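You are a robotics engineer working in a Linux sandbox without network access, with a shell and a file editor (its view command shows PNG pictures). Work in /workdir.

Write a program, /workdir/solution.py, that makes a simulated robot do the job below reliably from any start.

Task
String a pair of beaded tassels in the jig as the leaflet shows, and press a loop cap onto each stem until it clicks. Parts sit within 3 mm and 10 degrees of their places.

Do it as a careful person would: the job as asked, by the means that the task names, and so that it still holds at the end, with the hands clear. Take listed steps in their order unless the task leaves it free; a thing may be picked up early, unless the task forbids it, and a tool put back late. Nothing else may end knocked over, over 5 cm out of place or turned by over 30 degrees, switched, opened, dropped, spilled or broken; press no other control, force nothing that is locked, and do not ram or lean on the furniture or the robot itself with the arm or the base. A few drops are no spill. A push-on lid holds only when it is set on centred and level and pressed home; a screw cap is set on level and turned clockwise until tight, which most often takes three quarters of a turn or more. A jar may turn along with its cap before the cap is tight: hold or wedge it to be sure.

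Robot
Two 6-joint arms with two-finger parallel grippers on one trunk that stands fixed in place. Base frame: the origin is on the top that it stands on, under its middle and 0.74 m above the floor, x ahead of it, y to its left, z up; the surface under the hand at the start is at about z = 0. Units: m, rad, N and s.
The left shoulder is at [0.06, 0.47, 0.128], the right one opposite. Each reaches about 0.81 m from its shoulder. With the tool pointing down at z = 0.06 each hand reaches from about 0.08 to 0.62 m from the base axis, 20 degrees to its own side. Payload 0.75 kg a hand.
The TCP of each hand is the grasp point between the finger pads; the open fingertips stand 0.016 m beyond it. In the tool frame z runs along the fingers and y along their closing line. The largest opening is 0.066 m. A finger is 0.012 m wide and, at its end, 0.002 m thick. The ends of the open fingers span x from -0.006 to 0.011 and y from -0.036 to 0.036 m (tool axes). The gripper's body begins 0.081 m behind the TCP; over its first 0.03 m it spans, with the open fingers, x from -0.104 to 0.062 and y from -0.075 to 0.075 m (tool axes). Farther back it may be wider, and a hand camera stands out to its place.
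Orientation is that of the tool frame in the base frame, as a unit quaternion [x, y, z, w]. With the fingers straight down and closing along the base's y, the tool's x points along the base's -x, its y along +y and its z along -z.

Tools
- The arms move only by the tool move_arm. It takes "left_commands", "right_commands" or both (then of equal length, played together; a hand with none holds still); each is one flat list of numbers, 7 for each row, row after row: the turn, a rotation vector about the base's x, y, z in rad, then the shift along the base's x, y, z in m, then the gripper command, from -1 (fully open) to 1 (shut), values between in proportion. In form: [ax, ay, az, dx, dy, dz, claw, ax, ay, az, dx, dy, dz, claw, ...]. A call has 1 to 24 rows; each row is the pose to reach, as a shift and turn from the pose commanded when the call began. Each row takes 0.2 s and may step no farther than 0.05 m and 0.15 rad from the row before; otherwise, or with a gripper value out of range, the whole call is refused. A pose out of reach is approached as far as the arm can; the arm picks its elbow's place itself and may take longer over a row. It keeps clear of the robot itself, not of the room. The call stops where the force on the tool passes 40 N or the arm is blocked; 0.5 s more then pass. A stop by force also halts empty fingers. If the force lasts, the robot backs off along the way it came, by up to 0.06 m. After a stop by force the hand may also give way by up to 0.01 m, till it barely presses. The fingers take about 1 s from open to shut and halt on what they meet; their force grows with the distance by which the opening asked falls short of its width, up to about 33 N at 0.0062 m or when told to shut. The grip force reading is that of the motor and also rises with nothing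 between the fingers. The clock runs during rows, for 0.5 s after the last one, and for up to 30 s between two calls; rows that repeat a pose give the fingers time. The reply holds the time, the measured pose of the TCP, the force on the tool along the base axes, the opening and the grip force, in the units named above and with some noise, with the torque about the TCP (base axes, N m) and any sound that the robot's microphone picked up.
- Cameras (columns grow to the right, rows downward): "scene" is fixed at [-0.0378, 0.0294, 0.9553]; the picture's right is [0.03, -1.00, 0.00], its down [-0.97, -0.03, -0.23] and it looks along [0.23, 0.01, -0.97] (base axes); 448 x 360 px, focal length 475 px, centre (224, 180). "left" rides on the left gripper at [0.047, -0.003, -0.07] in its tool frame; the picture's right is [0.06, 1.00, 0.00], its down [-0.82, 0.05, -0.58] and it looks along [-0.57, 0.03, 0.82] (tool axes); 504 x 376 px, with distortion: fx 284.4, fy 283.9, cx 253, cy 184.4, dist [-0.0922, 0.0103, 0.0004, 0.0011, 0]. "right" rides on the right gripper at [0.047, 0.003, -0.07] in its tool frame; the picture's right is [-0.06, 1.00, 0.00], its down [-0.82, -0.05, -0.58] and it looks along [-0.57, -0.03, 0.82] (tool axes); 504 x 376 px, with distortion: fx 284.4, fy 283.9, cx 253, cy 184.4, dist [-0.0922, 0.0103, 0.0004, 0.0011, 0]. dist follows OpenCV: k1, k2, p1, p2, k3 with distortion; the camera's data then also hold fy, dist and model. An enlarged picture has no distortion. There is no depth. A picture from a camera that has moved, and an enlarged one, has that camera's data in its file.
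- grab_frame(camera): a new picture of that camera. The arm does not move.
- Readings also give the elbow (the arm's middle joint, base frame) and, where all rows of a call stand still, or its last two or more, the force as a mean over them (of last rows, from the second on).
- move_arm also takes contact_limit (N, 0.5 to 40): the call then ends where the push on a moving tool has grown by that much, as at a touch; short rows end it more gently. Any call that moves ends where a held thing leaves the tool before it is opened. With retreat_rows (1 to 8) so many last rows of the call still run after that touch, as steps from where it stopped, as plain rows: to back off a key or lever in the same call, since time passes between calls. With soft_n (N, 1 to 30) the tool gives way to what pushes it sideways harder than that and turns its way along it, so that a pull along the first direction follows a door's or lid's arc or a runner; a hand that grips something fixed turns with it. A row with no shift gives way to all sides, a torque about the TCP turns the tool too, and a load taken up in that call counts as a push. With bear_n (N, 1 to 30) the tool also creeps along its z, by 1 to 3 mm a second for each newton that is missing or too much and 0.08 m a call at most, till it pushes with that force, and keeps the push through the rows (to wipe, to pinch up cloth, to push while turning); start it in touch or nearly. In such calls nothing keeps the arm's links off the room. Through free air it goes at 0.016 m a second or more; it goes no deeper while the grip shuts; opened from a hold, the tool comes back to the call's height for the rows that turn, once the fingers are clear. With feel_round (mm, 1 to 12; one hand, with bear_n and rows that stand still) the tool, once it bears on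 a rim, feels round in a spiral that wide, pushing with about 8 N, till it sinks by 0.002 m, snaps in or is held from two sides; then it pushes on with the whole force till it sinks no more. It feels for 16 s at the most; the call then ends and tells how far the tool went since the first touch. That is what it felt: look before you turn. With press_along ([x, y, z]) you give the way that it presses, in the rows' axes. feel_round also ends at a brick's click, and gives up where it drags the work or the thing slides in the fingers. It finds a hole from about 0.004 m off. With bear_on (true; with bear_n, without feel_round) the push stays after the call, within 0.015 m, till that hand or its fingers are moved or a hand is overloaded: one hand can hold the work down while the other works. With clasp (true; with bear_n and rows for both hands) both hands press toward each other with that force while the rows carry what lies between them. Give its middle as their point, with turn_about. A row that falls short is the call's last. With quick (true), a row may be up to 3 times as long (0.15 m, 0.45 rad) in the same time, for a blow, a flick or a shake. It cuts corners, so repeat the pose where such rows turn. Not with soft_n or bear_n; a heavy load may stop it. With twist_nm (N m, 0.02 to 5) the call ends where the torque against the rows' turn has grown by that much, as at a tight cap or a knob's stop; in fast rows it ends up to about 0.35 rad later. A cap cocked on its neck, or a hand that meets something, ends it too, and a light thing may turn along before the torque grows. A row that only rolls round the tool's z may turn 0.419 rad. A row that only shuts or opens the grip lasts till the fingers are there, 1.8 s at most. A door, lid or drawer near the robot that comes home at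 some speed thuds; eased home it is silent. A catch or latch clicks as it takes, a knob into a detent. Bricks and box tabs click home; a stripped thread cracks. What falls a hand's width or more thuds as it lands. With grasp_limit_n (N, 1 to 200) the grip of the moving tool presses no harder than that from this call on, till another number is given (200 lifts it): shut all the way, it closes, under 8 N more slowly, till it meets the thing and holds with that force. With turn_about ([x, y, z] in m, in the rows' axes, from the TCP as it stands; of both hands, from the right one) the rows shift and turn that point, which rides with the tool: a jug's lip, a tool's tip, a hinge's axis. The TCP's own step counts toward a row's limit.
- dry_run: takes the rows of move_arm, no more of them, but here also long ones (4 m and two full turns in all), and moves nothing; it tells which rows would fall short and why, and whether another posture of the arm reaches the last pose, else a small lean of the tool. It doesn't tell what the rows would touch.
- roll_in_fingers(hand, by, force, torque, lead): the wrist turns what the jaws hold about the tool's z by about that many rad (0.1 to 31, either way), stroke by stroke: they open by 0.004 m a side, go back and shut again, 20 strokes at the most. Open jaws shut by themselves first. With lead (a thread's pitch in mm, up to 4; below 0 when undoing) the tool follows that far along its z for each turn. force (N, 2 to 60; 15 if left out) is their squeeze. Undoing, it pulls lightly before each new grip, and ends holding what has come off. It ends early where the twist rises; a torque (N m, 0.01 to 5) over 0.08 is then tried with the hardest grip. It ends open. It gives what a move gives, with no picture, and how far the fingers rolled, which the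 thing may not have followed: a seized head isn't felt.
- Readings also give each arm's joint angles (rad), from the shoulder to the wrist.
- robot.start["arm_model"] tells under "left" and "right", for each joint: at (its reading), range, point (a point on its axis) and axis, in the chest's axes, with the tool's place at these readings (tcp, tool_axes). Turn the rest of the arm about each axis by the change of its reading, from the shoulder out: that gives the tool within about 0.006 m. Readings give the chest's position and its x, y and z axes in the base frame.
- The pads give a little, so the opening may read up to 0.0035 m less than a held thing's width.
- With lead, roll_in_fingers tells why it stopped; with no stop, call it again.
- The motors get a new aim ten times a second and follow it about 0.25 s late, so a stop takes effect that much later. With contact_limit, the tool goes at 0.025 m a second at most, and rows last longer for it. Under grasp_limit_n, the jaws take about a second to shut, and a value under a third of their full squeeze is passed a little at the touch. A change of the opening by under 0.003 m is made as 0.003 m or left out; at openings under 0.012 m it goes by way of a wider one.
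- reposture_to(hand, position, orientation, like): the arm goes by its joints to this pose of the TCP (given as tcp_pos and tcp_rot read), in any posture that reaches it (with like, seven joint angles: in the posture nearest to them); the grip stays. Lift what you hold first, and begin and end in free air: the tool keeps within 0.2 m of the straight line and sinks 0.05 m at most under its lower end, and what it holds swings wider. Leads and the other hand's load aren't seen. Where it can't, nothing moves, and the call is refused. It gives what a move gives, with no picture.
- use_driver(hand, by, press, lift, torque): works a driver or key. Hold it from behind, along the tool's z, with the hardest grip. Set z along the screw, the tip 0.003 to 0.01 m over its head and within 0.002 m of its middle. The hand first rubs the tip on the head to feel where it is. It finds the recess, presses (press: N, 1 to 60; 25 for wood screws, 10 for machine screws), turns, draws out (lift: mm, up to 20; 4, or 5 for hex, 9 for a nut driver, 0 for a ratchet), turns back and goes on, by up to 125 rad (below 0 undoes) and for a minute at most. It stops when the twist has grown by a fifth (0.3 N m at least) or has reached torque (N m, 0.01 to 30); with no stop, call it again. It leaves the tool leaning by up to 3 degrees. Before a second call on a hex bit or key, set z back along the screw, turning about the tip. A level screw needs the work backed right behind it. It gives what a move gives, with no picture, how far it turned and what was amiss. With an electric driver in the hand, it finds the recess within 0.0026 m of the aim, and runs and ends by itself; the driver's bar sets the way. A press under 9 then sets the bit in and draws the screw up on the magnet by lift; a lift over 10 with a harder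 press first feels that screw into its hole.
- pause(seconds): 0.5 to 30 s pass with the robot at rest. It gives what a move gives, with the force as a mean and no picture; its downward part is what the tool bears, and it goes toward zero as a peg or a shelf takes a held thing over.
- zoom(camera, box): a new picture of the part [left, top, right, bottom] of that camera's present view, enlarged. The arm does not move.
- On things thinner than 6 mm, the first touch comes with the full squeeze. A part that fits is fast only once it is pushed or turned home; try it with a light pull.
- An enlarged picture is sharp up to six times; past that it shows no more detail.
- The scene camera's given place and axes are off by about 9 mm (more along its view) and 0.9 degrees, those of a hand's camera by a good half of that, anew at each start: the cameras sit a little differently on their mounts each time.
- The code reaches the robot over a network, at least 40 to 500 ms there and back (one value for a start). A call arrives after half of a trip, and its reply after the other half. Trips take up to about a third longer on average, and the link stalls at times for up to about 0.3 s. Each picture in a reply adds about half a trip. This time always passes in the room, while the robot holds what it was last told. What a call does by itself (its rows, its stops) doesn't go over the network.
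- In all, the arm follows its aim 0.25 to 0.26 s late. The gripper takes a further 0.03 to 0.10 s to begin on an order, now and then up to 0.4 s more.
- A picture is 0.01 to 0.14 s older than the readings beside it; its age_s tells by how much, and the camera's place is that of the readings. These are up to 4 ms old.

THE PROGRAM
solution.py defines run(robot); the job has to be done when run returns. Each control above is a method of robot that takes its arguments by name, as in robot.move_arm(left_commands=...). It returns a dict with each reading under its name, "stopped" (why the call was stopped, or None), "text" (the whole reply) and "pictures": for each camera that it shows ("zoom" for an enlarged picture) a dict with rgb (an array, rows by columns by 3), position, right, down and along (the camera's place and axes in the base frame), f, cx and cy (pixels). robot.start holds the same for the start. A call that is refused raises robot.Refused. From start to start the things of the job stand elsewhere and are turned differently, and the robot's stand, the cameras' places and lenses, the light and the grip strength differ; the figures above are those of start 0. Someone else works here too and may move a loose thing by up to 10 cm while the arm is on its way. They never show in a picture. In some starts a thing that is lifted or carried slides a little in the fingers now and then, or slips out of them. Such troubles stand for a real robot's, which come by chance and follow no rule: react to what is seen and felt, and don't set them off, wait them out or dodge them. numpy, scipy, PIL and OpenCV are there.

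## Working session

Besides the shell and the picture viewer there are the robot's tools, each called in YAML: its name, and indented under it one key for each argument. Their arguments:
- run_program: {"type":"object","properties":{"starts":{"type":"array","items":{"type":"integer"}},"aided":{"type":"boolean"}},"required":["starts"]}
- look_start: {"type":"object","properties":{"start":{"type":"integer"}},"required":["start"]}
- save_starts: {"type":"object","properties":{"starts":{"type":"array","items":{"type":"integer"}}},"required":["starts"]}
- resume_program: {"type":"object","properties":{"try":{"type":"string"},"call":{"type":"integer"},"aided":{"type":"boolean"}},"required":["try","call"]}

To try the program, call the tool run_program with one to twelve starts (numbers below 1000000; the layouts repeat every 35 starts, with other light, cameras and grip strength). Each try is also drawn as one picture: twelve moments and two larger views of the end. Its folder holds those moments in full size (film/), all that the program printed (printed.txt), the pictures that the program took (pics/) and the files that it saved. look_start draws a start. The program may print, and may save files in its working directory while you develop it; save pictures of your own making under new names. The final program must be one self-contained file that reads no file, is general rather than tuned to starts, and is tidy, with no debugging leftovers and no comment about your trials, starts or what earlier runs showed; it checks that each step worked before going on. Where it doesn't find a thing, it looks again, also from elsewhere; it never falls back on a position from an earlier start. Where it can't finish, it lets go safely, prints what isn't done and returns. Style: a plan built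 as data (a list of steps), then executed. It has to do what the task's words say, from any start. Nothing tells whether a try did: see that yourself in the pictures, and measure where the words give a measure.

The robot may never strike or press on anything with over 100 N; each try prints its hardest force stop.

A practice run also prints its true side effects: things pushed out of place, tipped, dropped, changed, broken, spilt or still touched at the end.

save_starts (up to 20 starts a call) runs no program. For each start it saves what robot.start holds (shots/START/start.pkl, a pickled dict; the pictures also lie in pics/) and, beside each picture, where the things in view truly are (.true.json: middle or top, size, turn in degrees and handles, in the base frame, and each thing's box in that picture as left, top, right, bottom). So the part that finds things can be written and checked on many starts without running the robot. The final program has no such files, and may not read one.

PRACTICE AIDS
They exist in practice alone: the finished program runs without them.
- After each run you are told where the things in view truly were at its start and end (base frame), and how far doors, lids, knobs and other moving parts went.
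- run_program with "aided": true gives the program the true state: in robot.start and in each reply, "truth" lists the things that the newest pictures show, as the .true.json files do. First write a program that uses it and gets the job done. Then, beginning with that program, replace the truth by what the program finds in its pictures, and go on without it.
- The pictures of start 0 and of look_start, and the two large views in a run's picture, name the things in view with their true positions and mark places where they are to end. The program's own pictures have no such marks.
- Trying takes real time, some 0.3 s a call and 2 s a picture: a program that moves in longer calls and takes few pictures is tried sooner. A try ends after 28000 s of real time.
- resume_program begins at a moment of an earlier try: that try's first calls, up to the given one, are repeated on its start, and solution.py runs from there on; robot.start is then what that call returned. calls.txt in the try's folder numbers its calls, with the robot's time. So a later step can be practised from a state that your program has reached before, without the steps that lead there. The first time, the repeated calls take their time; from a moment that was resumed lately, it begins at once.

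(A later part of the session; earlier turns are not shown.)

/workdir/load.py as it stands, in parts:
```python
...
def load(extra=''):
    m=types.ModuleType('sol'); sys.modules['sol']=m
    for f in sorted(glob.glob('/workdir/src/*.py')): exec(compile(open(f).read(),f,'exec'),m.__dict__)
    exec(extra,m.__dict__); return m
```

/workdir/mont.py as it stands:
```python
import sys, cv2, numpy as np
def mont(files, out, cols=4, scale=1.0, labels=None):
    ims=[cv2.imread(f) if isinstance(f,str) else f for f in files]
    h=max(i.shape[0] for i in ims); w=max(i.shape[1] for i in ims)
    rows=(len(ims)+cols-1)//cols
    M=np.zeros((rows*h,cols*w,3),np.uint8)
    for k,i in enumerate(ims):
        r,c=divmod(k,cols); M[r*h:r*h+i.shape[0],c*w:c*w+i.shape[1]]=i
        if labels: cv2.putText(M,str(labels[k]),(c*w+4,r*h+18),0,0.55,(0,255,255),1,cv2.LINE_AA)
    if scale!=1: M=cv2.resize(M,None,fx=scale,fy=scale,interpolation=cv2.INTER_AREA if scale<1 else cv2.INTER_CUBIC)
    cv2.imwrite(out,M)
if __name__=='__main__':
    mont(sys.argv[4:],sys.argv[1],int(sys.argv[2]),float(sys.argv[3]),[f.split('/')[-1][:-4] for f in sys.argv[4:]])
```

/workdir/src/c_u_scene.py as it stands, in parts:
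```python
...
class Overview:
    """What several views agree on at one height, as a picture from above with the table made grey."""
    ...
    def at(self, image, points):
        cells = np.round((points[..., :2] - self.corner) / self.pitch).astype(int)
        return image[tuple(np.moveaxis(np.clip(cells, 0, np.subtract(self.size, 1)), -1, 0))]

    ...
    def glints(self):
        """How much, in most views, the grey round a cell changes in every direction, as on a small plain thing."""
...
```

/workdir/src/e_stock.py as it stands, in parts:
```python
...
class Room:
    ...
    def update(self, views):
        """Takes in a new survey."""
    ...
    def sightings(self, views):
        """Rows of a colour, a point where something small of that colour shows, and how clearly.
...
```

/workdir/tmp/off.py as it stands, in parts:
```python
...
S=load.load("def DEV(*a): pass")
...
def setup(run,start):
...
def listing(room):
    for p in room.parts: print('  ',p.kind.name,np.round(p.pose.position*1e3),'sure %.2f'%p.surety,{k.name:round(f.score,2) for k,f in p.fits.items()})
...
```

```bash
cd /workdir && cat src/e_room.py src/d_arm.py
```

```text
# ---------------------------------------------------------------- keeping clear

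def finger_spheres():
    rows = []
    for back in (1, 5, 11, 19, 30, 46, 66, 82):
        radius = min(0.75 + 0.21 * back, 14)
        rows += [(x, radius, 15.8 - back, radius + 0.08 * back)
                 for x in np.linspace(-1 - 0.41 * back + radius, 8.7 + 0.3 * back - radius, 3)]
    return np.array(rows) * MM


# Spheres (x, y, z, radius) that cover the hand in the tool's axes, each with a margin.
FINGER_SPHERES = finger_spheres()
BODY_SPHERES = np.array([(x, y, -90, 22) for x in (-10, 10) for y in (-62, -32, 0, 32, 62)]
                        + [(53, 0, -86, 24), (36, 0, -104, 28), (-70, 0, -118, 34), (-102, 0, -118, 36)]
                        + [(0, 0, z, 52) for z in (-130, -165, -200)]) * MM
# Upright cylinders (x, y, radius, top): the robot's mast and the arms' feet.
ROBOT_COLUMNS = [(0.01, 0, 0.06, 1.0), (0.06, 0.47, 0.092, 0.2), (0.06, -0.47, 0.092, 0.2),
                 (0.06, 0.47, 0.11, 0.025), (0.06, -0.47, 0.11, 0.025)]
CLUTTER_HEIGHT = 40 * MM


def hand_spheres(opening):
    fingers = [(FINGER_SPHERES + [0, opening / 2, 0, 0]) * [1, side, 1, 1] for side in (-1, 1)]
    return np.vstack([*fingers, BODY_SPHERES])


class Obstacles:
    """What an arm has to keep clear of at one moment."""

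    def __init__(self, room, arm, columns):
        self.room, self.kinematics, self.snags = room, arm.kinematics, arm.snags
        self.boxes, self.columns = room.boxes(), np.array(columns, np.float32)

    def distance(self, points):
        x, y, z = np.moveaxis(points.astype(np.float32)[..., None], -2, 0)
        aside = np.hypot(x - self.columns[:, 0], y - self.columns[:, 1]) - self.columns[:, 2]
        above = z - self.columns[:, 3]
        least = (np.hypot(np.maximum(aside, 0), np.maximum(above, 0)) + np.minimum(np.maximum(aside, above), 0)).min(-1)
        clutter = np.hypot(self.room.overview.at(self.room.clutter, points), np.maximum(z[..., 0] - CLUTTER_HEIGHT, 0))
        return np.min([least, clutter, z[..., 0]] + [box_distance(box, points) for box in self.boxes], 0)

    def clearance(self, q, spheres):
        """For each posture, the least gap round the hand's spheres and the forearm; none near a snag."""
        chain = self.kinematics.chain(q)
        hand = chain.tcp[:, None] + spheres[:, :3] @ chain.tool.transpose(0, 2, 1)
        forearm = np.linspace(chain.wrist, chain.elbow, 6, axis=1)[:, 1:]
        gaps = self.distance(np.concatenate([hand, forearm], 1)) - np.r_[spheres[:, 3], [0.055] * 5]
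        return np.min([gaps.min(1)] + [0.06 * (norm(q - snag) - 0.3) for snag in self.snags], 0)

    def strain(self, q):
        """A cost that grows near the ends of the joints' useful ranges, and is endless beyond them."""
        lowest = np.maximum(self.kinematics.limits[:, 0] + 0.08, [-2, -9, 0.62, -9, 0.25, -9])
        spare = np.minimum(q - lowest, np.minimum(self.kinematics.limits[:, 1] - 0.06, [2, 9, 9, 9, 9, 9]) - q)
        return np.where(spare.min(-1) > 0, np.sum((0.12 / (np.abs(spare) + 0.04)) ** 2, -1), np.inf)

    def route(self, start, goal, spheres, margin=20 * MM):
        """Postures by which to reach a goal: the shortest clear way through some raised postures."""
        ends, chance = self.kinematics.chain(np.array([start, goal])), np.random.default_rng(0)
        posts = [np.array([start, goal])]
        between = start + np.linspace(0, 1, 5)[:, None] * (goal - start)
        for rise, stray in ((0.01, 0.03), (0.025, 0.08), (0.04, 0.2), (0.07, 0.2), (0.11, 0.2), (0.18, 0.2)):
            for strayed in (between, *between + stray * chance.normal(size=(4, 5, 6)) * [1, 1, 1, 1.5, 1.5, 2]):
                chain = self.kinematics.chain(strayed)
                posts.append(self.kinematics.posture(chain.tcp + UP * rise, chain.tool))
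        posts = np.vstack(posts)
        gaps = self.clearance(posts, spheres)

        def is_clear(q, gap):
            away = norm(self.kinematics.chain(q).tcp[:, None] - ends.tcp)
            return gap > np.minimum(margin, (gaps[:2] - MM + margin * away / 0.12).min(1))

        posts = posts[(np.arange(len(posts)) < 2) | np.isfinite(self.strain(posts)) & is_clear(posts, gaps)]
        tcp = self.kinematics.chain(posts).tcp
        lengths = np.hypot(norm(tcp[:, None] - tcp), 0.25 * norm(posts[:, None] - posts)) + 0.01
        checked = set()
        while True:
            before, path = dijkstra(lengths, indices=1, return_predecessors=True)[1], [0]
            while path[-1] > 1 or len(path) == 1:
                path.append(before[path[-1]])
            if path[-1] < 0:
                if margin > 4 * MM:
                    return self.route(start, goal, spheres, margin / 2)
                raise Trouble("there is no clear way")
            for a, b in set(zip(path, path[1:])) - checked:
                q = np.linspace(posts[a], posts[b], 2 + int(lengths[a, b] / 0.008))
                checked.add((a, b))
                if not is_clear(q, self.clearance(q, spheres)).all():
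                    lengths[a, b] = lengths[b, a] = np.inf
                    break
            else:
                return list(posts[path[1:]])


# ---------------------------------------------------------------- arm control

WIDEST = 66 * MM
# How far each joint's aim has to lead before friction lets it follow.
FRICTION = np.array([2.5, 12, 6.5, 1.5, 3, 3]) / 1000
STIFFNESS = np.array([43, 265, 227, 10.4, 37, 10.4])
# An upward force on the hand, in N, that friction alone does not explain.
TOUCH = 8


class Arm:
    """Moves one arm by its joints and takes its camera's pictures."""

    def __init__(self, robot, hand):
        self.robot, self.hand = robot, hand
        self.side = 1 if hand == "left" else -1
        self.kinematics, self.clicks, self.snags = Kinematics(robot.start, hand), [], []
        self.read(robot.start)
        self.camera = View(robot.start["pictures"][hand], self.kinematics, self.opening)
        self.grey = table_colour(self.camera.rgb[self.camera.free(3 * MM) > 0][::37].astype(float))
        self.distortion = robot.start["pictures"][hand]["dist"][0]
        self.aim, self.sag, self.slack = self.q.copy(), np.zeros(6), np.zeros(6)
        self.jaws, self.load = WIDEST, None

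    def read(self, reply):
        """Takes in the readings, and notes where the hand is if a click was heard."""
        tool = Rotation.from_quat(reply[f"{self.hand}_tcp_rot"]).as_matrix()
        self.q = self.kinematics.read_posture(np.array(reply[f"{self.hand}_tcp_pos"]), tool)
        self.opening, self.support = reply[f"{self.hand}_opening"], reply[f"{self.hand}_contact_force"][2]
        if any(sound in str(reply.get("heard")) for sound in ("snap", "click")):
            self.clicks.append(self.pose().position)

    def pose(self):
        return Pose(*self.kinematics.chain(self.q)[:2])

    def is_holding(self):
        return self.load is not None and self.opening > max(self.load[0].width / 3, 0.6 * MM)

    def check_load(self):
        if self.load and not self.is_holding():
            raise Trouble(f"the {self.load[0].name} has left the fingers")

    def spheres(self):
        """Spheres, in the tool's axes, that cover the hand and what it holds."""
        if self.load:
            return np.vstack([hand_spheres(self.opening), load_spheres(*self.load)])
        return hand_spheres(max(self.jaws, self.opening))

    def lead(self):
        return self.sag + FRICTION * self.slack

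    def rows(self, route, pace=1.0):
        """Aims, row by row, that take the arm through the route's postures despite sag and friction."""
        posts, paces = [self.aim], []
        for here, goal in zip([self.q, *route], route):
            self.slack += (np.sign(goal - here) - self.slack) * np.minimum(np.abs(goal - here) / 0.002, 1)
            posts += [here + self.lead(), goal + self.lead()]
            paces += [1.0, pace]
        posts = np.array(posts)
        tcp, tool = self.kinematics.read_chain(np.linspace(posts[:-1], posts[1:], 7))[:2]
        shift, twist = norm(np.diff(tcp, axis=0)), norm(np.diff(tool, axis=0).reshape(6, -1, 9)) / np.sqrt(2)
        cost = np.max([shift.max(0) / 0.0078, twist.max(0) / 0.0235, np.abs(np.diff(posts, axis=0)).max(1) / 0.22], 0)
        cost = np.r_[0, np.cumsum(cost / paces + 1e-6)]
        count = int(np.ceil(cost[-1] + 0.5))
        marks = cost[-1] * np.minimum(np.arange(1, count + 2) / (count - 0.5), 1)
        return list(np.array([np.interp(marks, cost, joint) for joint in posts.T]).T)

    def commands(self, rows):
        start, chain = self.kinematics.read_chain(self.aim), self.kinematics.read_chain(np.array(rows))
        claw = np.full(len(rows), np.clip(1 - 2 * self.jaws / WIDEST, -1, 1))
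        return np.c_[turn_of(chain.tool @ start.tool.T), chain.tcp - start.tcp, claw].ravel().tolist()

    def line(self, goal):
        """Postures along the straight way from the present pose to another."""
        here = self.pose()
        shift, twist = goal.position - here.position, turn_of(goal.axes @ here.axes.T)
        count = 1 + int(max(norm(shift) / 0.012, norm(twist) / 0.1))
        shares = np.arange(1, count + 1)[:, None] / count
        return list(self.kinematics.posture(here.position + shares * shift, turn(shares * twist) @ here.axes))

    def follow(self, route, pace=1.0):
        """Goes through free air."""
        follow_together({self: route}, pace)

    def lift(self, height, pace=0.5):
        """Goes straight up, as far as the arm can."""
        with contextlib.suppress(Halt):
            self.follow(self.line(shifted(self.pose(), UP * height)), pace)

    def glide(self, goal, pace):
        """Goes straight to a pose, perhaps in touch with something; returns why it was halted, or None."""
        return play({self: self.rows(self.line(goal), pace)})

    def settle(self, goal, point, tolerance, pace=0.25, tries=5):
        """Goes straight to a pose and mends it till a point of the tool is near enough to its place."""
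        for _ in range(tries):
            self.follow(self.line(goal), pace)
            if norm(self.miss(goal, point) / tolerance) < 1 or self.support > 1.5 * TOUCH:
                break

    def miss(self, goal, point):
        here = self.pose()
        return here.position - goal.position + (here.axes - goal.axes) @ point

    def push(self, goal, point, force):
        """Bears with a force on something that holds a point of the tool at its place in a pose."""
        q = self.kinematics.posture(*goal)
        chain = self.kinematics.chain(q)
        pivots = np.array([self.kinematics.shoulder] * 2 + [chain.elbow] + [chain.wrist] * 3)
        give = np.cross(chain.axes, goal.position + goal.axes @ point - pivots) @ force / STIFFNESS
        aim = q + self.sag + give + FRICTION * np.tanh(give / 0.004)
        return play({self: list(np.linspace(self.aim, aim, 3)[1:])})

    def set_jaws(self, width, **options):
        self.jaws = width
        play({self: [self.aim]}, **options)

    def sight(self, q):
        """The view that the camera would have in a posture."""
        view = copy.copy(self.camera)
        view.q, view.opening = q, self.opening
        view.place()
        return view

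    def look(self):
        return View(self.robot.grab_frame(camera=self.hand)["pictures"][self.hand], self.kinematics, self.opening)

    def zoom(self, point, radius):
        """An enlarged view of a point's surroundings."""
        view, size = self.sight(self.q), np.array(self.camera.rgb.shape[1::-1])
        off = np.clip(view.pixels(point), 0, size) - view.centre
        middle = view.centre + off * (1 + self.distortion * np.sum(np.square(off / view.f)))
        span = size * np.clip(2 * radius * view.f / max(view.depth(point), MM) / size[1], 1 / 6, 0.9)
        corner = np.clip(middle - span / 2, 0, size - span)
        reply = self.robot.zoom(camera=self.hand, box=[int(v) for v in (*corner, *(corner + span))])
        return View(reply["pictures"]["zoom"], self.kinematics, self.opening)


def play(rows, **options):
    """Plays rows of aims on one arm or both; returns why they were halted, or None."""
    count = max(map(len, rows.values()))
    rows = {arm: own + [own[-1]] * (count - len(own)) for arm, own in rows.items()}
    for first in range(0, count, 24):
        batch = {arm: own[first:first + 24] for arm, own in rows.items()}
        lists = {f"{arm.hand}_commands": arm.commands(own) for arm, own in batch.items()}
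        robot = next(iter(rows)).robot
        try:
            reply = robot.move_arm(**lists, **options)
        except robot.Refused as refusal:
            raise Trouble(f"a move was refused: {refusal}") from refusal
        halt = reply["stopped"] or next((line for line in reply["text"].splitlines() if "out of reach" in line), None)
        for arm, own in batch.items():
            arm.read(reply)
            arm.aim = arm.q if halt else own[-1]
        if halt:
            return halt
    return None


def follow_together(routes, pace=1.0):
    """Takes one arm or both through free air, and learns their sag from where they come to rest."""
    halt = play({arm: arm.rows(route, pace) for arm, route in routes.items()})
    for arm, route in routes.items():
        arm.check_load()
        if halt:
            arm.snags.append(arm.q)
        else:
            arm.sag = arm.sag + (0.6 if len(route) == 1 and pace < 0.5 else 1) * (arm.aim - arm.q - arm.lead())
    if halt:
        raise Halt(f"a move was halted ({halt})")
```

save_starts:
  starts: [244,235,233,225,232]

```text
shots/244: start.pkl, pics/000_scene.true.json, pics/000_right.true.json, pics/000_left.true.json
shots/235: start.pkl, pics/000_scene.true.json, pics/000_right.true.json, pics/000_left.true.json
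shots/233: start.pkl, pics/000_scene.true.json, pics/000_right.true.json, pics/000_left.true.json
shots/225: start.pkl, pics/000_scene.true.json, pics/000_right.true.json, pics/000_left.true.json
shots/232: start.pkl, pics/000_scene.true.json, pics/000_right.true.json, pics/000_left.true.json
```

```bash
cd /workdir && cat > tmp/seq.py <<'EOF'
import glob,json,numpy as np,sys
run=sys.argv[1]; a,b=int(sys.argv[2]),int(sys.argv[3])
fs=sorted(glob.glob(f'runs/{run}/pics/*.json'),key=lambda p:int(p.split('/')[-1].split('_')[0]))
for f in fs:
    n=int(f.split('/')[-1].split('_')[0])
    if 'true' in f or not a<=n<=b: continue
    d=json.load(open(f)); p=np.array(d['position']); al=np.array(d['along']); r=np.array(d['right']); dn=np.array(d['down'])
    from PIL import Image
    w,h=Image.open(f[:-5]+'.png').size
    ray=al+r*(w/2-d['cx'])/d['f']+dn*(h/2-d['cy'])/d['f']
    g=p+ray*(0.008-p[2])/ray[2]
    if 'zoom' in f: print(f.split('/')[-1],np.round(p*1e3),np.round(g*1e3),round(d['f']))
    else: print(f.split('/')[-1][:-5],end=' ')
EOF
python3 tmp/seq.py 044_start244 425 700; sed -n 395,440p runs/044_start244/calls.txt | tr '\n' ';'
```

```text
425_zoom.json [197.  14. 118.] [174. -40.   8.] 907
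432_zoom.json [191.   9. 117.] [169. -60.   8.] 1083
434_zoom.json [262. 118. 284.] [ 72. 151.   8.] 791
436_zoom.json [204.  69. 276.] [193. 165.   8.] 748
439_zoom.json [208. 117. 283.] [165. 142.   8.] 1080
446_zoom.json [209. 115. 264.] [169. 140.   8.] 1076
449_zoom.json [209. 115. 248.] [172. 138.   8.] 1067
452_zoom.json [209. 115. 295.] [171. 130.   8.] 1463
456_zoom.json [ 87. 351. 125.] [116. 334.   8.] 1032
461_left 462_right 465_left 466_right 468_left 469_right 471_left 472_right 474_left 475_right 477_left 478_right 480_left 481_right 483_left 484_right 486_left 487_right 489_left 490_right 492_left 493_right 495_left 496_right 501_zoom.json [325. 263. 135.] [382. 212.   8.] 1122
504_zoom.json [304. 298. 131.] [261. 298.   8.] 1022
508_zoom.json [420. 216. 206.] [390. 209.   8.] 1403
512_left 513_right 515_left 516_right 518_left 519_right 521_left 522_right 524_left 525_right 527_left 528_right 530_left 531_right 534_left 535_right 537_left 538_right 540_left 541_right 543_left 544_right 546_left 547_right 553_zoom.json [237. 248. 123.] [267. 305.   8.] 970
558_zoom.json [366.  93. 139.] [313. 152.   8.] 965
561_zoom.json [300.  53. 227.] [344. 160.   8.] 1398
564_zoom.json [314. 134. 160.] [330. 128.   8.] 1009
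570_left 571_right 573_left 574_right 577_left 578_right 580_left 581_right 583_left 584_right 586_left 587_right 589_left 590_right 592_left 593_right 595_left 596_right 598_left 599_right 601_left 602_right 604_left 605_right 611_zoom.json [288. 335. 125.] [265. 298.   8.] 992
614_zoom.json [232. 322. 112.] [261. 296.   8.] 966
617_zoom.json [214. 370. 138.] [173. 431.   8.] 1116
395 719.8 s move_arm;396 721.2 s move_arm;397 722.4 s move_arm;398 723.6 s move_arm;399 725.4 s move_arm;400 725.7 s zoom;401 728.1 s move_arm;402 729.5 s move_arm;403 729.8 s zoom;404 731.7 s move_arm;405 733.3 s move_arm;406 733.6 s zoom;407 739.5 s move_arm;408 742.5 s move_arm;409 745.0 s move_arm;410 745.2 s zoom;411 749.4 s move_arm;412 751.8 s move_arm;413 754.4 s move_arm;414 758.0 s move_arm;415 758.3 s grab_frame;416 758.7 s grab_frame;417 761.5 s move_arm;418 761.8 s grab_frame;419 762.2 s grab_frame;420 765.2 s move_arm;421 765.5 s grab_frame;422 765.9 s grab_frame;423 768.9 s move_arm;424 769.2 s grab_frame;425 769.6 s grab_frame;426 772.0 s move_arm;427 772.3 s grab_frame;428 772.7 s grab_frame;429 774.9 s move_arm;430 775.2 s grab_frame;431 775.6 s grab_frame;432 778.2 s move_arm;433 778.5 s grab_frame;434 778.9 s grab_frame;435 781.1 s move_arm;436 781.4 s grab_frame;437 781.8 s grab_frame;438 783.8 s move_arm;439 784.1 s grab_frame;440 784.5 s grab_frame;
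```

```bash
cd /workdir && P=runs/044_start244/pics; python3 mont.py tmp/m.png 4 0.8 $P/315_zoom.png $P/322_zoom.png $P/328_zoom.png $P/456_zoom.png $P/617_zoom.png $P/461_left.png $P/465_left.png $P/468_left.png $P/471_left.png $P/477_left.png $P/480_left.png $P/483_left.png $P/486_left.png $P/489_left.png $P/492_left.png $P/495_left.png; python3 tmp/seq.py 044_start244 300 345
```

```text
300_zoom.json [169.  27. 280.] [255. 251.   8.] 1113
302_zoom.json [178.  75. 282.] [235. 212.   8.] 1255
305_zoom.json [178.  76. 259.] [232. 198.   8.] 1255
308_zoom.json [176.  77. 224.] [223. 181.   8.] 1255
312_zoom.json [177.  79. 281.] [219. 148.   8.] 1635
315_zoom.json [124. 357. 123.] [167. 358.   8.] 1030
322_zoom.json [232. 362.  97.] [167. 360.   8.] 895
328_zoom.json [231. 360.  96.] [134. 359.   8.] 1183
330_zoom.json [303. 215. 244.] [254.  16.   8.] 633
333_zoom.json [322. 175. 250.] [184.  78.   8.] 614
335_zoom.json [343. 203. 253.] [150.  31.   8.] 1197
339_zoom.json [344. 203. 233.] [163.  45.   8.] 1208
342_zoom.json [344. 203. 196.] [190.  73.   8.] 1208
```

View /workdir/tmp/m.png

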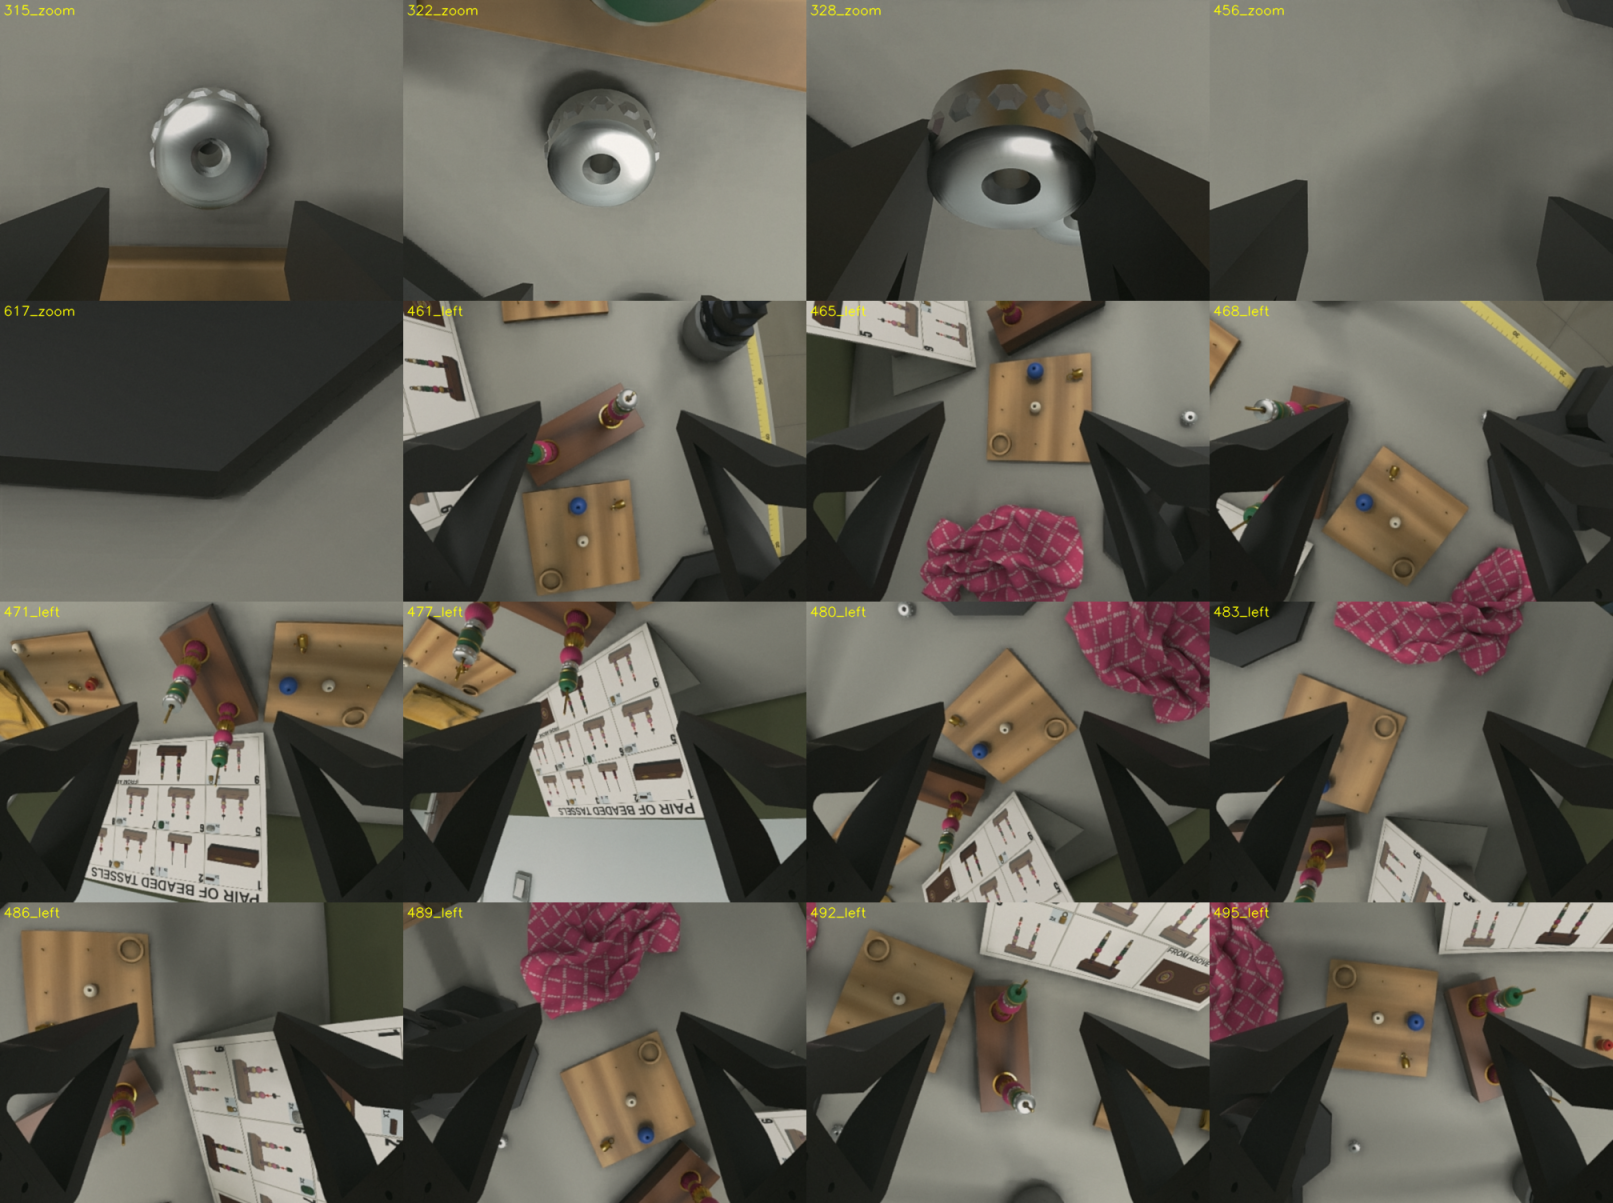

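```bash
cd /workdir && export PYTHONPATH=.:tmp:$PYTHONPATH && cat > tmp/t244.py <<'EOF'
from off import *
import pickle
room,views,later=setup('044_start244',244)
listing(room)
print(len(later))
for k,v in enumerate(later):
    room.update(v); print('survey',k); listing(room)
    print([ (c,np.round(p*1e3),round(float(s),2)) for c,p,s in room.sightings(v) if p[0]<0.12])
    P=np.array([0.05,0.329,0.008])
    print('clutter dist',room.overview.at(room.clutter,P[None]))
    ov=S.Overview(v,11*S.MM,1.2*S.MM)
    g=ov.glints()/2
    cv2.imwrite(f'tmp/ov{k}.png',np.hstack([np.clip(ov.rgb if hasattr(ov,'rgb') else ov.tint*128,0,255).astype(np.uint8)[...,::-1],np.dstack([np.clip(g*255,0,255).astype(np.uint8)]*3)]))
EOF
python3 tmp/t244.py; cat src/c_u_scene.py
```

```text
agree [np.int64(1660), np.int64(1233)]
   silk ball [318. 244.  16.] sure 1.00 {'tassel': np.float64(0.14), 'silk ball': np.float64(0.56)}
   tassel [ 314. -187.   37.] sure 1.00 {'tassel': np.float64(0.54), 'silk ball': np.float64(0.37)}
   silk ball [ 216. -144.   17.] sure 1.00 {'tassel': np.float64(0.25), 'silk ball': np.float64(0.62)}
   tassel [309. 360.  38.] sure 1.00 {'tassel': np.float64(0.44), 'silk ball': np.float64(0.37)}
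   drum bead [356. -98.   2.] sure 1.00 {'drum bead': np.float64(0.41)}
   bell cap [ 258. -188.   14.] sure 1.00 {'bell cap': np.float64(0.51), 'loop cap': np.float64(0.29)}
   bell cap [253. 360.  14.] sure 1.00 {'bell cap': np.float64(0.43), 'loop cap': np.float64(0.29)}
   spare bead [254. 248.  15.] sure 1.00 {'spare bead': np.float64(0.56)}
   pearl [ 184. -196.   13.] sure 1.00 {'stone spacer': np.float64(0.36), 'pearl': np.float64(0.42)}
   loop cap [ 265. -124.   14.] sure 0.91 {'bell cap': np.float64(0.18), 'loop cap': np.float64(0.36)}
   pearl [253. 303.  14.] sure 0.90 {'stone spacer': np.float64(0.35), 'pearl': np.float64(0.46)}
   drum bead [198. 360.  18.] sure 0.88 {'drum bead': np.float64(0.35)}
   stone spacer [161. 357.   4.] sure 0.88 {'stone spacer': np.float64(0.35), 'pearl': np.float64(0.29)}
   silk ball [410. 503.   9.] sure 0.86 {'tassel': np.float64(0.11), 'silk ball': np.float64(0.35)}
   loop cap [178. 271.  13.] sure 0.83 {'bell cap': np.float64(0.28), 'loop cap': np.float64(0.33)}
   spare bead [259. -75.  17.] sure 0.79 {'spare bead': np.float64(0.32)}
   stone spacer [336. -39.   4.] sure 0.78 {'stone spacer': np.float64(0.29), 'pearl': np.float64(0.32)}
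   stone spacer [109. 336.   3.] sure 0.77 {'stone spacer': np.float64(0.31), 'pearl': np.float64(0.24)}
   silk ball [427. 515.  18.] sure 0.57 {'tassel': np.float64(0.11), 'silk ball': np.float64(0.23)}
   stone spacer [176. -40.   5.] sure 0.56 {'stone spacer': np.float64(0.25), 'pearl': np.float64(0.21)}
   stone spacer [171. 436.  10.] sure 0.40 {'stone spacer': np.float64(0.28), 'pearl': np.float64(0.24)}
3
survey 0
   spare bead [259. 247.  16.] sure 1.00 {'spare bead': np.float64(0.56)}
   pearl [ 184. -198.   14.] sure 0.99 {'stone spacer': np.float64(0.35), 'pearl': np.float64(0.44)}
   pearl [259. 302.  14.] sure 0.96 {'stone spacer': np.float64(0.35), 'pearl': np.float64(0.45)}
   spare bead [259. -76.  17.] sure 0.87 {'spare bead': np.float64(0.35)}
   silk ball [408. 502.  11.] sure 0.87 {'tassel': np.float64(0.19), 'silk ball': np.float64(0.35)}
   loop cap [ 265. -125.   13.] sure 0.87 {'bell cap': np.float64(0.25), 'loop cap': np.float64(0.35)}
   stone spacer [376. 217.   8.] sure 0.80 {'stone spacer': np.float64(0.37), 'pearl': np.float64(0.17)}
   silk ball [425. 517.  24.] sure 0.71 {'tassel': np.float64(0.1), 'silk ball': np.float64(0.28)}
   stone spacer [ 49. 328.   2.] sure 0.70 {'stone spacer': np.float64(0.28), 'pearl': np.float64(0.28)}
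   loop cap [195. 256.  15.] sure 0.66 {'bell cap': np.float64(0.2), 'loop cap': np.float64(0.26)}
   stone spacer [169. 104.  52.] sure 0.42 {'stone spacer': np.float64(0.18), 'pearl': np.float64(0.15)}
   stone spacer [153. 424.   3.] sure 0.42 {'stone spacer': np.float64(0.27), 'pearl': np.float64(0.22)}
   silk ball [247.  94.  36.] sure 0.39 {'tassel': np.float64(0.11), 'silk ball': np.float64(0.15)}
   stone spacer [300. 201.  18.] sure 0.36 {'stone spacer': np.float64(0.28), 'pearl': np.float64(0.2)}
[('plain', array([ 53., 327.,  11.]), 1.0)]
clutter dist [0.05579535]
survey 1
   spare bead [259. 247.  15.] sure 1.00 {'spare bead': np.float64(0.57)}
   pearl [ 184. -198.   14.] sure 1.00 {'stone spacer': np.float64(0.36), 'pearl': np.float64(0.41)}
   pearl [260. 302.  14.] sure 1.00 {'stone spacer': np.float64(0.32), 'pearl': np.float64(0.42)}
   silk ball [408. 502.  12.] sure 0.87 {'tassel': np.float64(0.16), 'silk ball': np.float64(0.35)}
   loop cap [ 265. -125.   13.] sure 0.86 {'bell cap': np.float64(0.24), 'loop cap': np.float64(0.34)}
   loop cap [196. 256.  12.] sure 0.80 {'bell cap': np.float64(0.24), 'loop cap': np.float64(0.32)}
   spare bead [259. -76.  18.] sure 0.78 {'spare bead': np.float64(0.31)}
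   pearl [ 46. 325.   5.] sure 0.72 {'stone spacer': np.float64(0.26), 'pearl': np.float64(0.29)}
   pearl [ 167. -513.    9.] sure 0.58 {'stone spacer': np.float64(0.27), 'pearl': np.float64(0.3)}
   silk ball [430. 517.  15.] sure 0.54 {'tassel': np.float64(0.13), 'silk ball': np.float64(0.22)}
   stone spacer [323. 143.  36.] sure 0.46 {'stone spacer': np.float64(0.32), 'pearl': np.float64(0.28)}
   stone spacer [170. 502.  10.] sure 0.46 {'stone spacer': np.float64(0.27), 'pearl': np.float64(0.29)}
   stone spacer [157. 427.   8.] sure 0.37 {'stone spacer': np.float64(0.24), 'pearl': np.float64(0.21)}
   pearl [156. 139.  33.] sure 0.31 {'stone spacer': np.float64(0.2), 'pearl': np.float64(0.21)}
[('plain', array([ 52., 327.,  11.]), 1.0)]
clutter dist [0.05579535]
survey 2
   spare bead [259. 247.  16.] sure 1.00 {'spare bead': np.float64(0.56)}
   pearl [260. 302.  14.] sure 1.00 {'stone spacer': np.float64(0.33), 'pearl': np.float64(0.44)}
   pearl [ 183. -198.   13.] sure 0.98 {'stone spacer': np.float64(0.35), 'pearl': np.float64(0.39)}
   spare bead [259. -76.  17.] sure 0.94 {'spare bead': np.float64(0.37)}
   silk ball [408. 502.  11.] sure 0.85 {'tassel': np.float64(0.13), 'silk ball': np.float64(0.34)}
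   loop cap [ 265. -126.   14.] sure 0.84 {'bell cap': np.float64(0.19), 'loop cap': np.float64(0.34)}
   loop cap [196. 256.  13.] sure 0.84 {'bell cap': np.float64(0.25), 'loop cap': np.float64(0.34)}
   stone spacer [ 50. 328.   3.] sure 0.74 {'stone spacer': np.float64(0.3), 'pearl': np.float64(0.28)}
   stone spacer [159. 426.  10.] sure 0.72 {'stone spacer': np.float64(0.29), 'pearl': np.float64(0.27)}
   stone spacer [ 30. 362.   7.] sure 0.58 {'stone spacer': np.float64(0.28), 'pearl': np.float64(0.26)}
   stone spacer [324. 142.  34.] sure 0.53 {'stone spacer': np.float64(0.33), 'pearl': np.float64(0.23)}
   pearl [159. 110.  26.] sure 0.49 {'stone spacer': np.float64(0.2), 'pearl': np.float64(0.17)}
   stone spacer [297. 209.  13.] sure 0.45 {'stone spacer': np.float64(0.27), 'pearl': np.float64(0.17)}
   stone spacer [156. 122.   5.] sure 0.40 {'stone spacer': np.float64(0.19), 'pearl': np.float64(0.14)}
   stone spacer [ 514. -181.    3.] sure 0.35 {'stone spacer': np.float64(0.28), 'pearl': np.float64(0.2)}
   pearl [175.  67.   4.] sure 0.33 {'stone spacer': np.float64(0.13), 'pearl': np.float64(0.08)}
[('plain', array([ 52., 327.,  11.]), 1.0), ('plain', array([ 24., 363.,  11.]), 0.82)]
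clutter dist [0.05579535]


# ---------------------------------------------------------------- the table from above

class Overview:
    """What several views agree on at one height, as a picture from above with the table made grey."""

    def __init__(self, views, z, pitch):
        self.z, self.pitch, self.corner = z, pitch, np.array([-0.08, -0.56])
        self.size = int(0.66 / pitch), int(1.12 / pitch)
        self.ground = self.points(np.indices(self.size).transpose(1, 2, 0))
        self.layers = np.full((len(views), *self.size, 3), 255, np.uint8)
        for layer, view in zip(self.layers, views):
            pixels = view.pixels(self.ground)
            shown = (sample(view.free(3 * MM), pixels) > 0) & (norm(self.ground - view.position) < 0.48)
            colours = sample(view.rgb, pixels)[shown].astype(np.float32)
            if len(colours) > 100:
                layer[shown] = np.minimum(colours * 120 / table_colour(colours[::7]), 254)
        self.tint = tints(median_shown(self.layers, 120))

    def points(self, cells):
        flat = self.corner + np.asarray(cells) * self.pitch
        return np.concatenate([flat, np.full_like(flat[..., :1], self.z)], -1)

    def at(self, image, points):
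        cells = np.round((points[..., :2] - self.corner) / self.pitch).astype(int)
        return image[tuple(np.moveaxis(np.clip(cells, 0, np.subtract(self.size, 1)), -1, 0))]

    def disc(self, radius):
        return cv2.getStructuringElement(cv2.MORPH_ELLIPSE, (2 * round(radius / self.pitch) + 1,) * 2)

    def peaks(self, image, least, apart):
        """Cells of the highest points, best first."""
        top, cells = (image >= cv2.dilate(image, self.disc(apart))) & (image > least), []
        for cell in np.argwhere(top)[np.argsort(-image[top])]:
            if all(norm(cell - other) * self.pitch > apart for other in cells):
                cells.append(cell)
        return cells

    def wooden_blocks(self, size, dark):
        """Rough poses of light or dark wooden rectangles, best first."""
        red, yellow = self.tint[..., 1], self.tint[..., 2]
        wood = ((red > 0.1) & (red < 0.5) & (yellow > 0.05) & (yellow < 0.5)).astype(np.float32)
        wood *= np.where((red > yellow) == dark, 1, 0.4).astype(np.float32)
        half = int(0.75 * size[0] / self.pitch)
        around = np.pad(np.indices((2 * half + 1,) * 2).transpose(1, 2, 0) - half, [(0, 0), (0, 0), (0, 1)])
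        angles, scores = np.arange(0, 180, 4) * DEG, []
        for angle in angles:
            beyond = (np.abs(around @ about(2, angle) * self.pitch) - size / 2)[..., :2].max(2)
            inside, border = (beyond < 0) & (beyond > -15 * MM), (beyond >= 0) & (beyond < 12 * MM)
            scores.append(cv2.filter2D(wood, -1, np.float32(inside / inside.sum() - 0.7 * border / border.sum())))
        best, poses = np.argmax(scores, 0), []
        for cell in self.peaks(np.max(scores, 0), 0.2, 0.05):
            axes = about(2, angles[best[tuple(cell)]])
            near = box_distance(Box(self.points(cell), axes, size / 2), self.ground) < 30 * MM
            middle = np.average(self.ground[near], axis=0, weights=wood[near] ** 3)
            poses.append(Pose(np.r_[middle[:2], size[2]], axes))
        return poses

    def glints(self):
        """How much, in most views, the grey round a cell changes in every direction, as on a small plain thing."""
        layers = []
        for rgb in self.layers:
            tint = cv2.GaussianBlur(tints(rgb), (0, 0), 0.8 * MM / self.pitch)
            shown = cv2.erode(np.float32(rgb[..., 0] < 255), self.disc(4 * MM))
            grey = cv2.erode(np.float32(norm(tint[..., 1:]) < 0.2), self.disc(1.5 * MM)) * shown
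            dx, dy = (np.tanh(8 * slope * MM / self.pitch) * grey for slope in np.gradient(tint[..., 0]))
            xx, yy, xy = (cv2.GaussianBlur(term, (0, 0), 5 * MM / self.pitch) for term in (dx * dx, dy * dy, dx * dy))
            least = np.sqrt(np.maximum((xx + yy) / 2 - np.hypot((xx - yy) / 2, xy), 0))
            layers.append(np.where(cv2.erode(shown, self.disc(4 * MM)) > 0, np.minimum(least * 500, 254), 255))
        return cv2.GaussianBlur(median_shown(np.uint8(layers)[..., None], 0)[..., 0] / np.float32(100), (0, 0), 1)


def median_shown(layers, otherwise):
    """The median of some pictures, in which 255 stands for not shown."""
    count = (layers[..., :1] < 255).sum(0)
    middle = np.take_along_axis(np.sort(layers, axis=0), count[None] // 2 % len(layers), 0)[0]
    return np.where(count > 0, middle, otherwise).astype(np.uint8)


def best_views(views, points, count):
    """The views that show the most of some points, the nearest first."""
    shares = [view.shows(points).mean() for view in views]
    ranked = sorted(zip(shares, views), key=lambda pair: norm(points.mean(0) - pair[1].position) - pair[0])
    return [view for share, view in ranked[:count] if share > 0.4]


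def fit_block(shape, rough, views):
    near = best_views(views, rough.position + shape.edges[::5, :3] @ rough.axes.T, 6)
    if not near:
        return Fit(*rough, 0, 0)
    patches = [patch(view, rough.position, 1.3 * shape.extent) for view in near]
    guesses = search(shape, patches, about(2, np.arange(-6, 7, 2) * DEG) @ rough.axes, [0.027, 0.027, 0.012], 2)
    return best_fit(shape, guesses, patches, widths=(3, 2, 2, 1.5, 1, 1, 0.7, 0.5), leeway=(5 * MM, 3 * DEG))


def find_jig(views):
    rough = Overview(views, JIG_SIZE[2], 3 * MM).wooden_blocks(JIG_SIZE, True)[:4]
    fits = [found for found in (fit_block(JIG, pose, views) for pose in rough) if found.score > 0.3]
    if not fits:
        raise Trouble("the jig is not to be seen")
    return max(fits, key=lambda found: found.score)


def find_boards(views):
    rough = Overview(views, BOARD_SIZE[2], 3 * MM).wooden_blocks(BOARD_SIZE, False)[:2]
    return [board for board in (fit_block(BOARD, pose, views) for pose in rough) if board.score > 0.25]


def level(arms, views):
    """Turns and shifts each arm's frame till the table is at z = 0 and both agree on the jig."""
    boards = Overview(views, BOARD_SIZE[2], 3 * MM).wooden_blocks(BOARD_SIZE, False)[:2]
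    jig, motions = find_jig(views), []
    for arm in arms:
        own = [view for view in views if view.kinematics is arm]
        board = min(boards, key=lambda pose: norm(pose.position - arm.shoulder), default=None)
        rows, values = [np.diag(np.repeat([1 / 0.02, 1 / 0.01], 3))], [np.zeros(6)]
        for shape, rough, top, weights in ((BOARD, board, BOARD_SIZE[2], UP), (JIG, jig, JIG_SIZE[2], np.ones(3))):
            found = rough and fit_block(shape, Pose(*rough[:2]), own)
            for corner in shape.bodies[0][:4] if found and found.score > 0.3 else ():
                seen, wanted = found.position + found.axes @ corner, rough.position + rough.axes @ corner
                rows.append(np.c_[np.cross(np.eye(3), seen).T, np.eye(3)] * weights[:, None] / MM)
                values.append((np.r_[wanted[:2], top] - seen) * weights / MM)
        motion = np.linalg.lstsq(np.vstack(rows), np.concatenate(values), rcond=None)[0]
        arm.carry(turn(motion[:3]), motion[3:])
        motions.append(motion)
    for view in views:
        view.place()
    return np.mean(motions, 0)


Box = namedtuple("Box", "position axes half")


def box_distance(box, points):
    beyond = np.abs((points - box.position) @ box.axes) - box.half
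    return norm(np.maximum(beyond, 0)) + np.minimum(beyond.max(-1), 0)


def solid(pose, size):
    return Box(pose.position - UP * size[2], pose.axes, size * [0.5, 0.5, 1])


def find_leaflet(features, overview):
    """The space of the leaflet and its stand: its plane from its features, its ends from its white foot."""
    points = features[features[:, 2] > 0.035]
    if len(points) < 12:
        raise Trouble("the leaflet is not to be seen")
    trios = points[np.random.default_rng(0).integers(len(points), size=(3000, 3))]
    normals = unit(np.cross(trios[:, 1] - trios[:, 0], trios[:, 2] - trios[:, 0]))
    on = np.abs(np.einsum("nki,ni->nk", points - trios[:, :1], normals)) < 4 * MM
    points = points[on[np.argmax(on.sum(1) * (np.abs(np.abs(normals[:, 2]) - 0.5) < 0.2))]]
    normal = np.linalg.svd(points - points.mean(0))[2][2]
    normal *= np.sign(normal[2])
    along = unit(np.cross(UP, normal))
    axes = np.c_[normal, along, np.cross(normal, along)]
    foot = points.mean(0) - axes[:, 2] * points[:, 2].mean() / axes[2, 2]
    foot = foot + np.arange(-0.5, 0.5, 2 * MM)[:, None] * along
    light = overview.at(overview.tint[..., 0], foot[:, None] + np.arange(-16, 22, 2)[:, None] * MM * normal)
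    white = np.clip(light[:, :10].max(1) - np.median(light[:, 12:], 1), 0, 0.3)
    middle = foot[ndimage.uniform_filter1d(white, round(LEAFLET_SIZE[1] / (2 * MM))).argmax()]
    return Box(middle + axes @ (LEAFLET_SIZE * [-0.5, 0, 0.5]), axes, LEAFLET_SIZE / 2 + [10 * MM, 8 * MM, 0])


def find_clutter(overview, blocks):
    """Distance from each cell to large things that are neither table nor one of the blocks."""
    odd = (norm(overview.tint[..., 1:]) > 0.3) | (overview.tint[..., 0] < -0.6)
    for box in blocks:
        odd &= box_distance(box, overview.ground * [1, 1, 0]) > 12 * MM
    odd = cv2.morphologyEx(odd.astype(np.uint8), cv2.MORPH_CLOSE, overview.disc(3 * MM))
    odd = cv2.morphologyEx(odd, cv2.MORPH_OPEN, overview.disc(19 * MM))
    return cv2.distanceTransform(1 - odd, cv2.DIST_L2, 5) * overview.pitch
```

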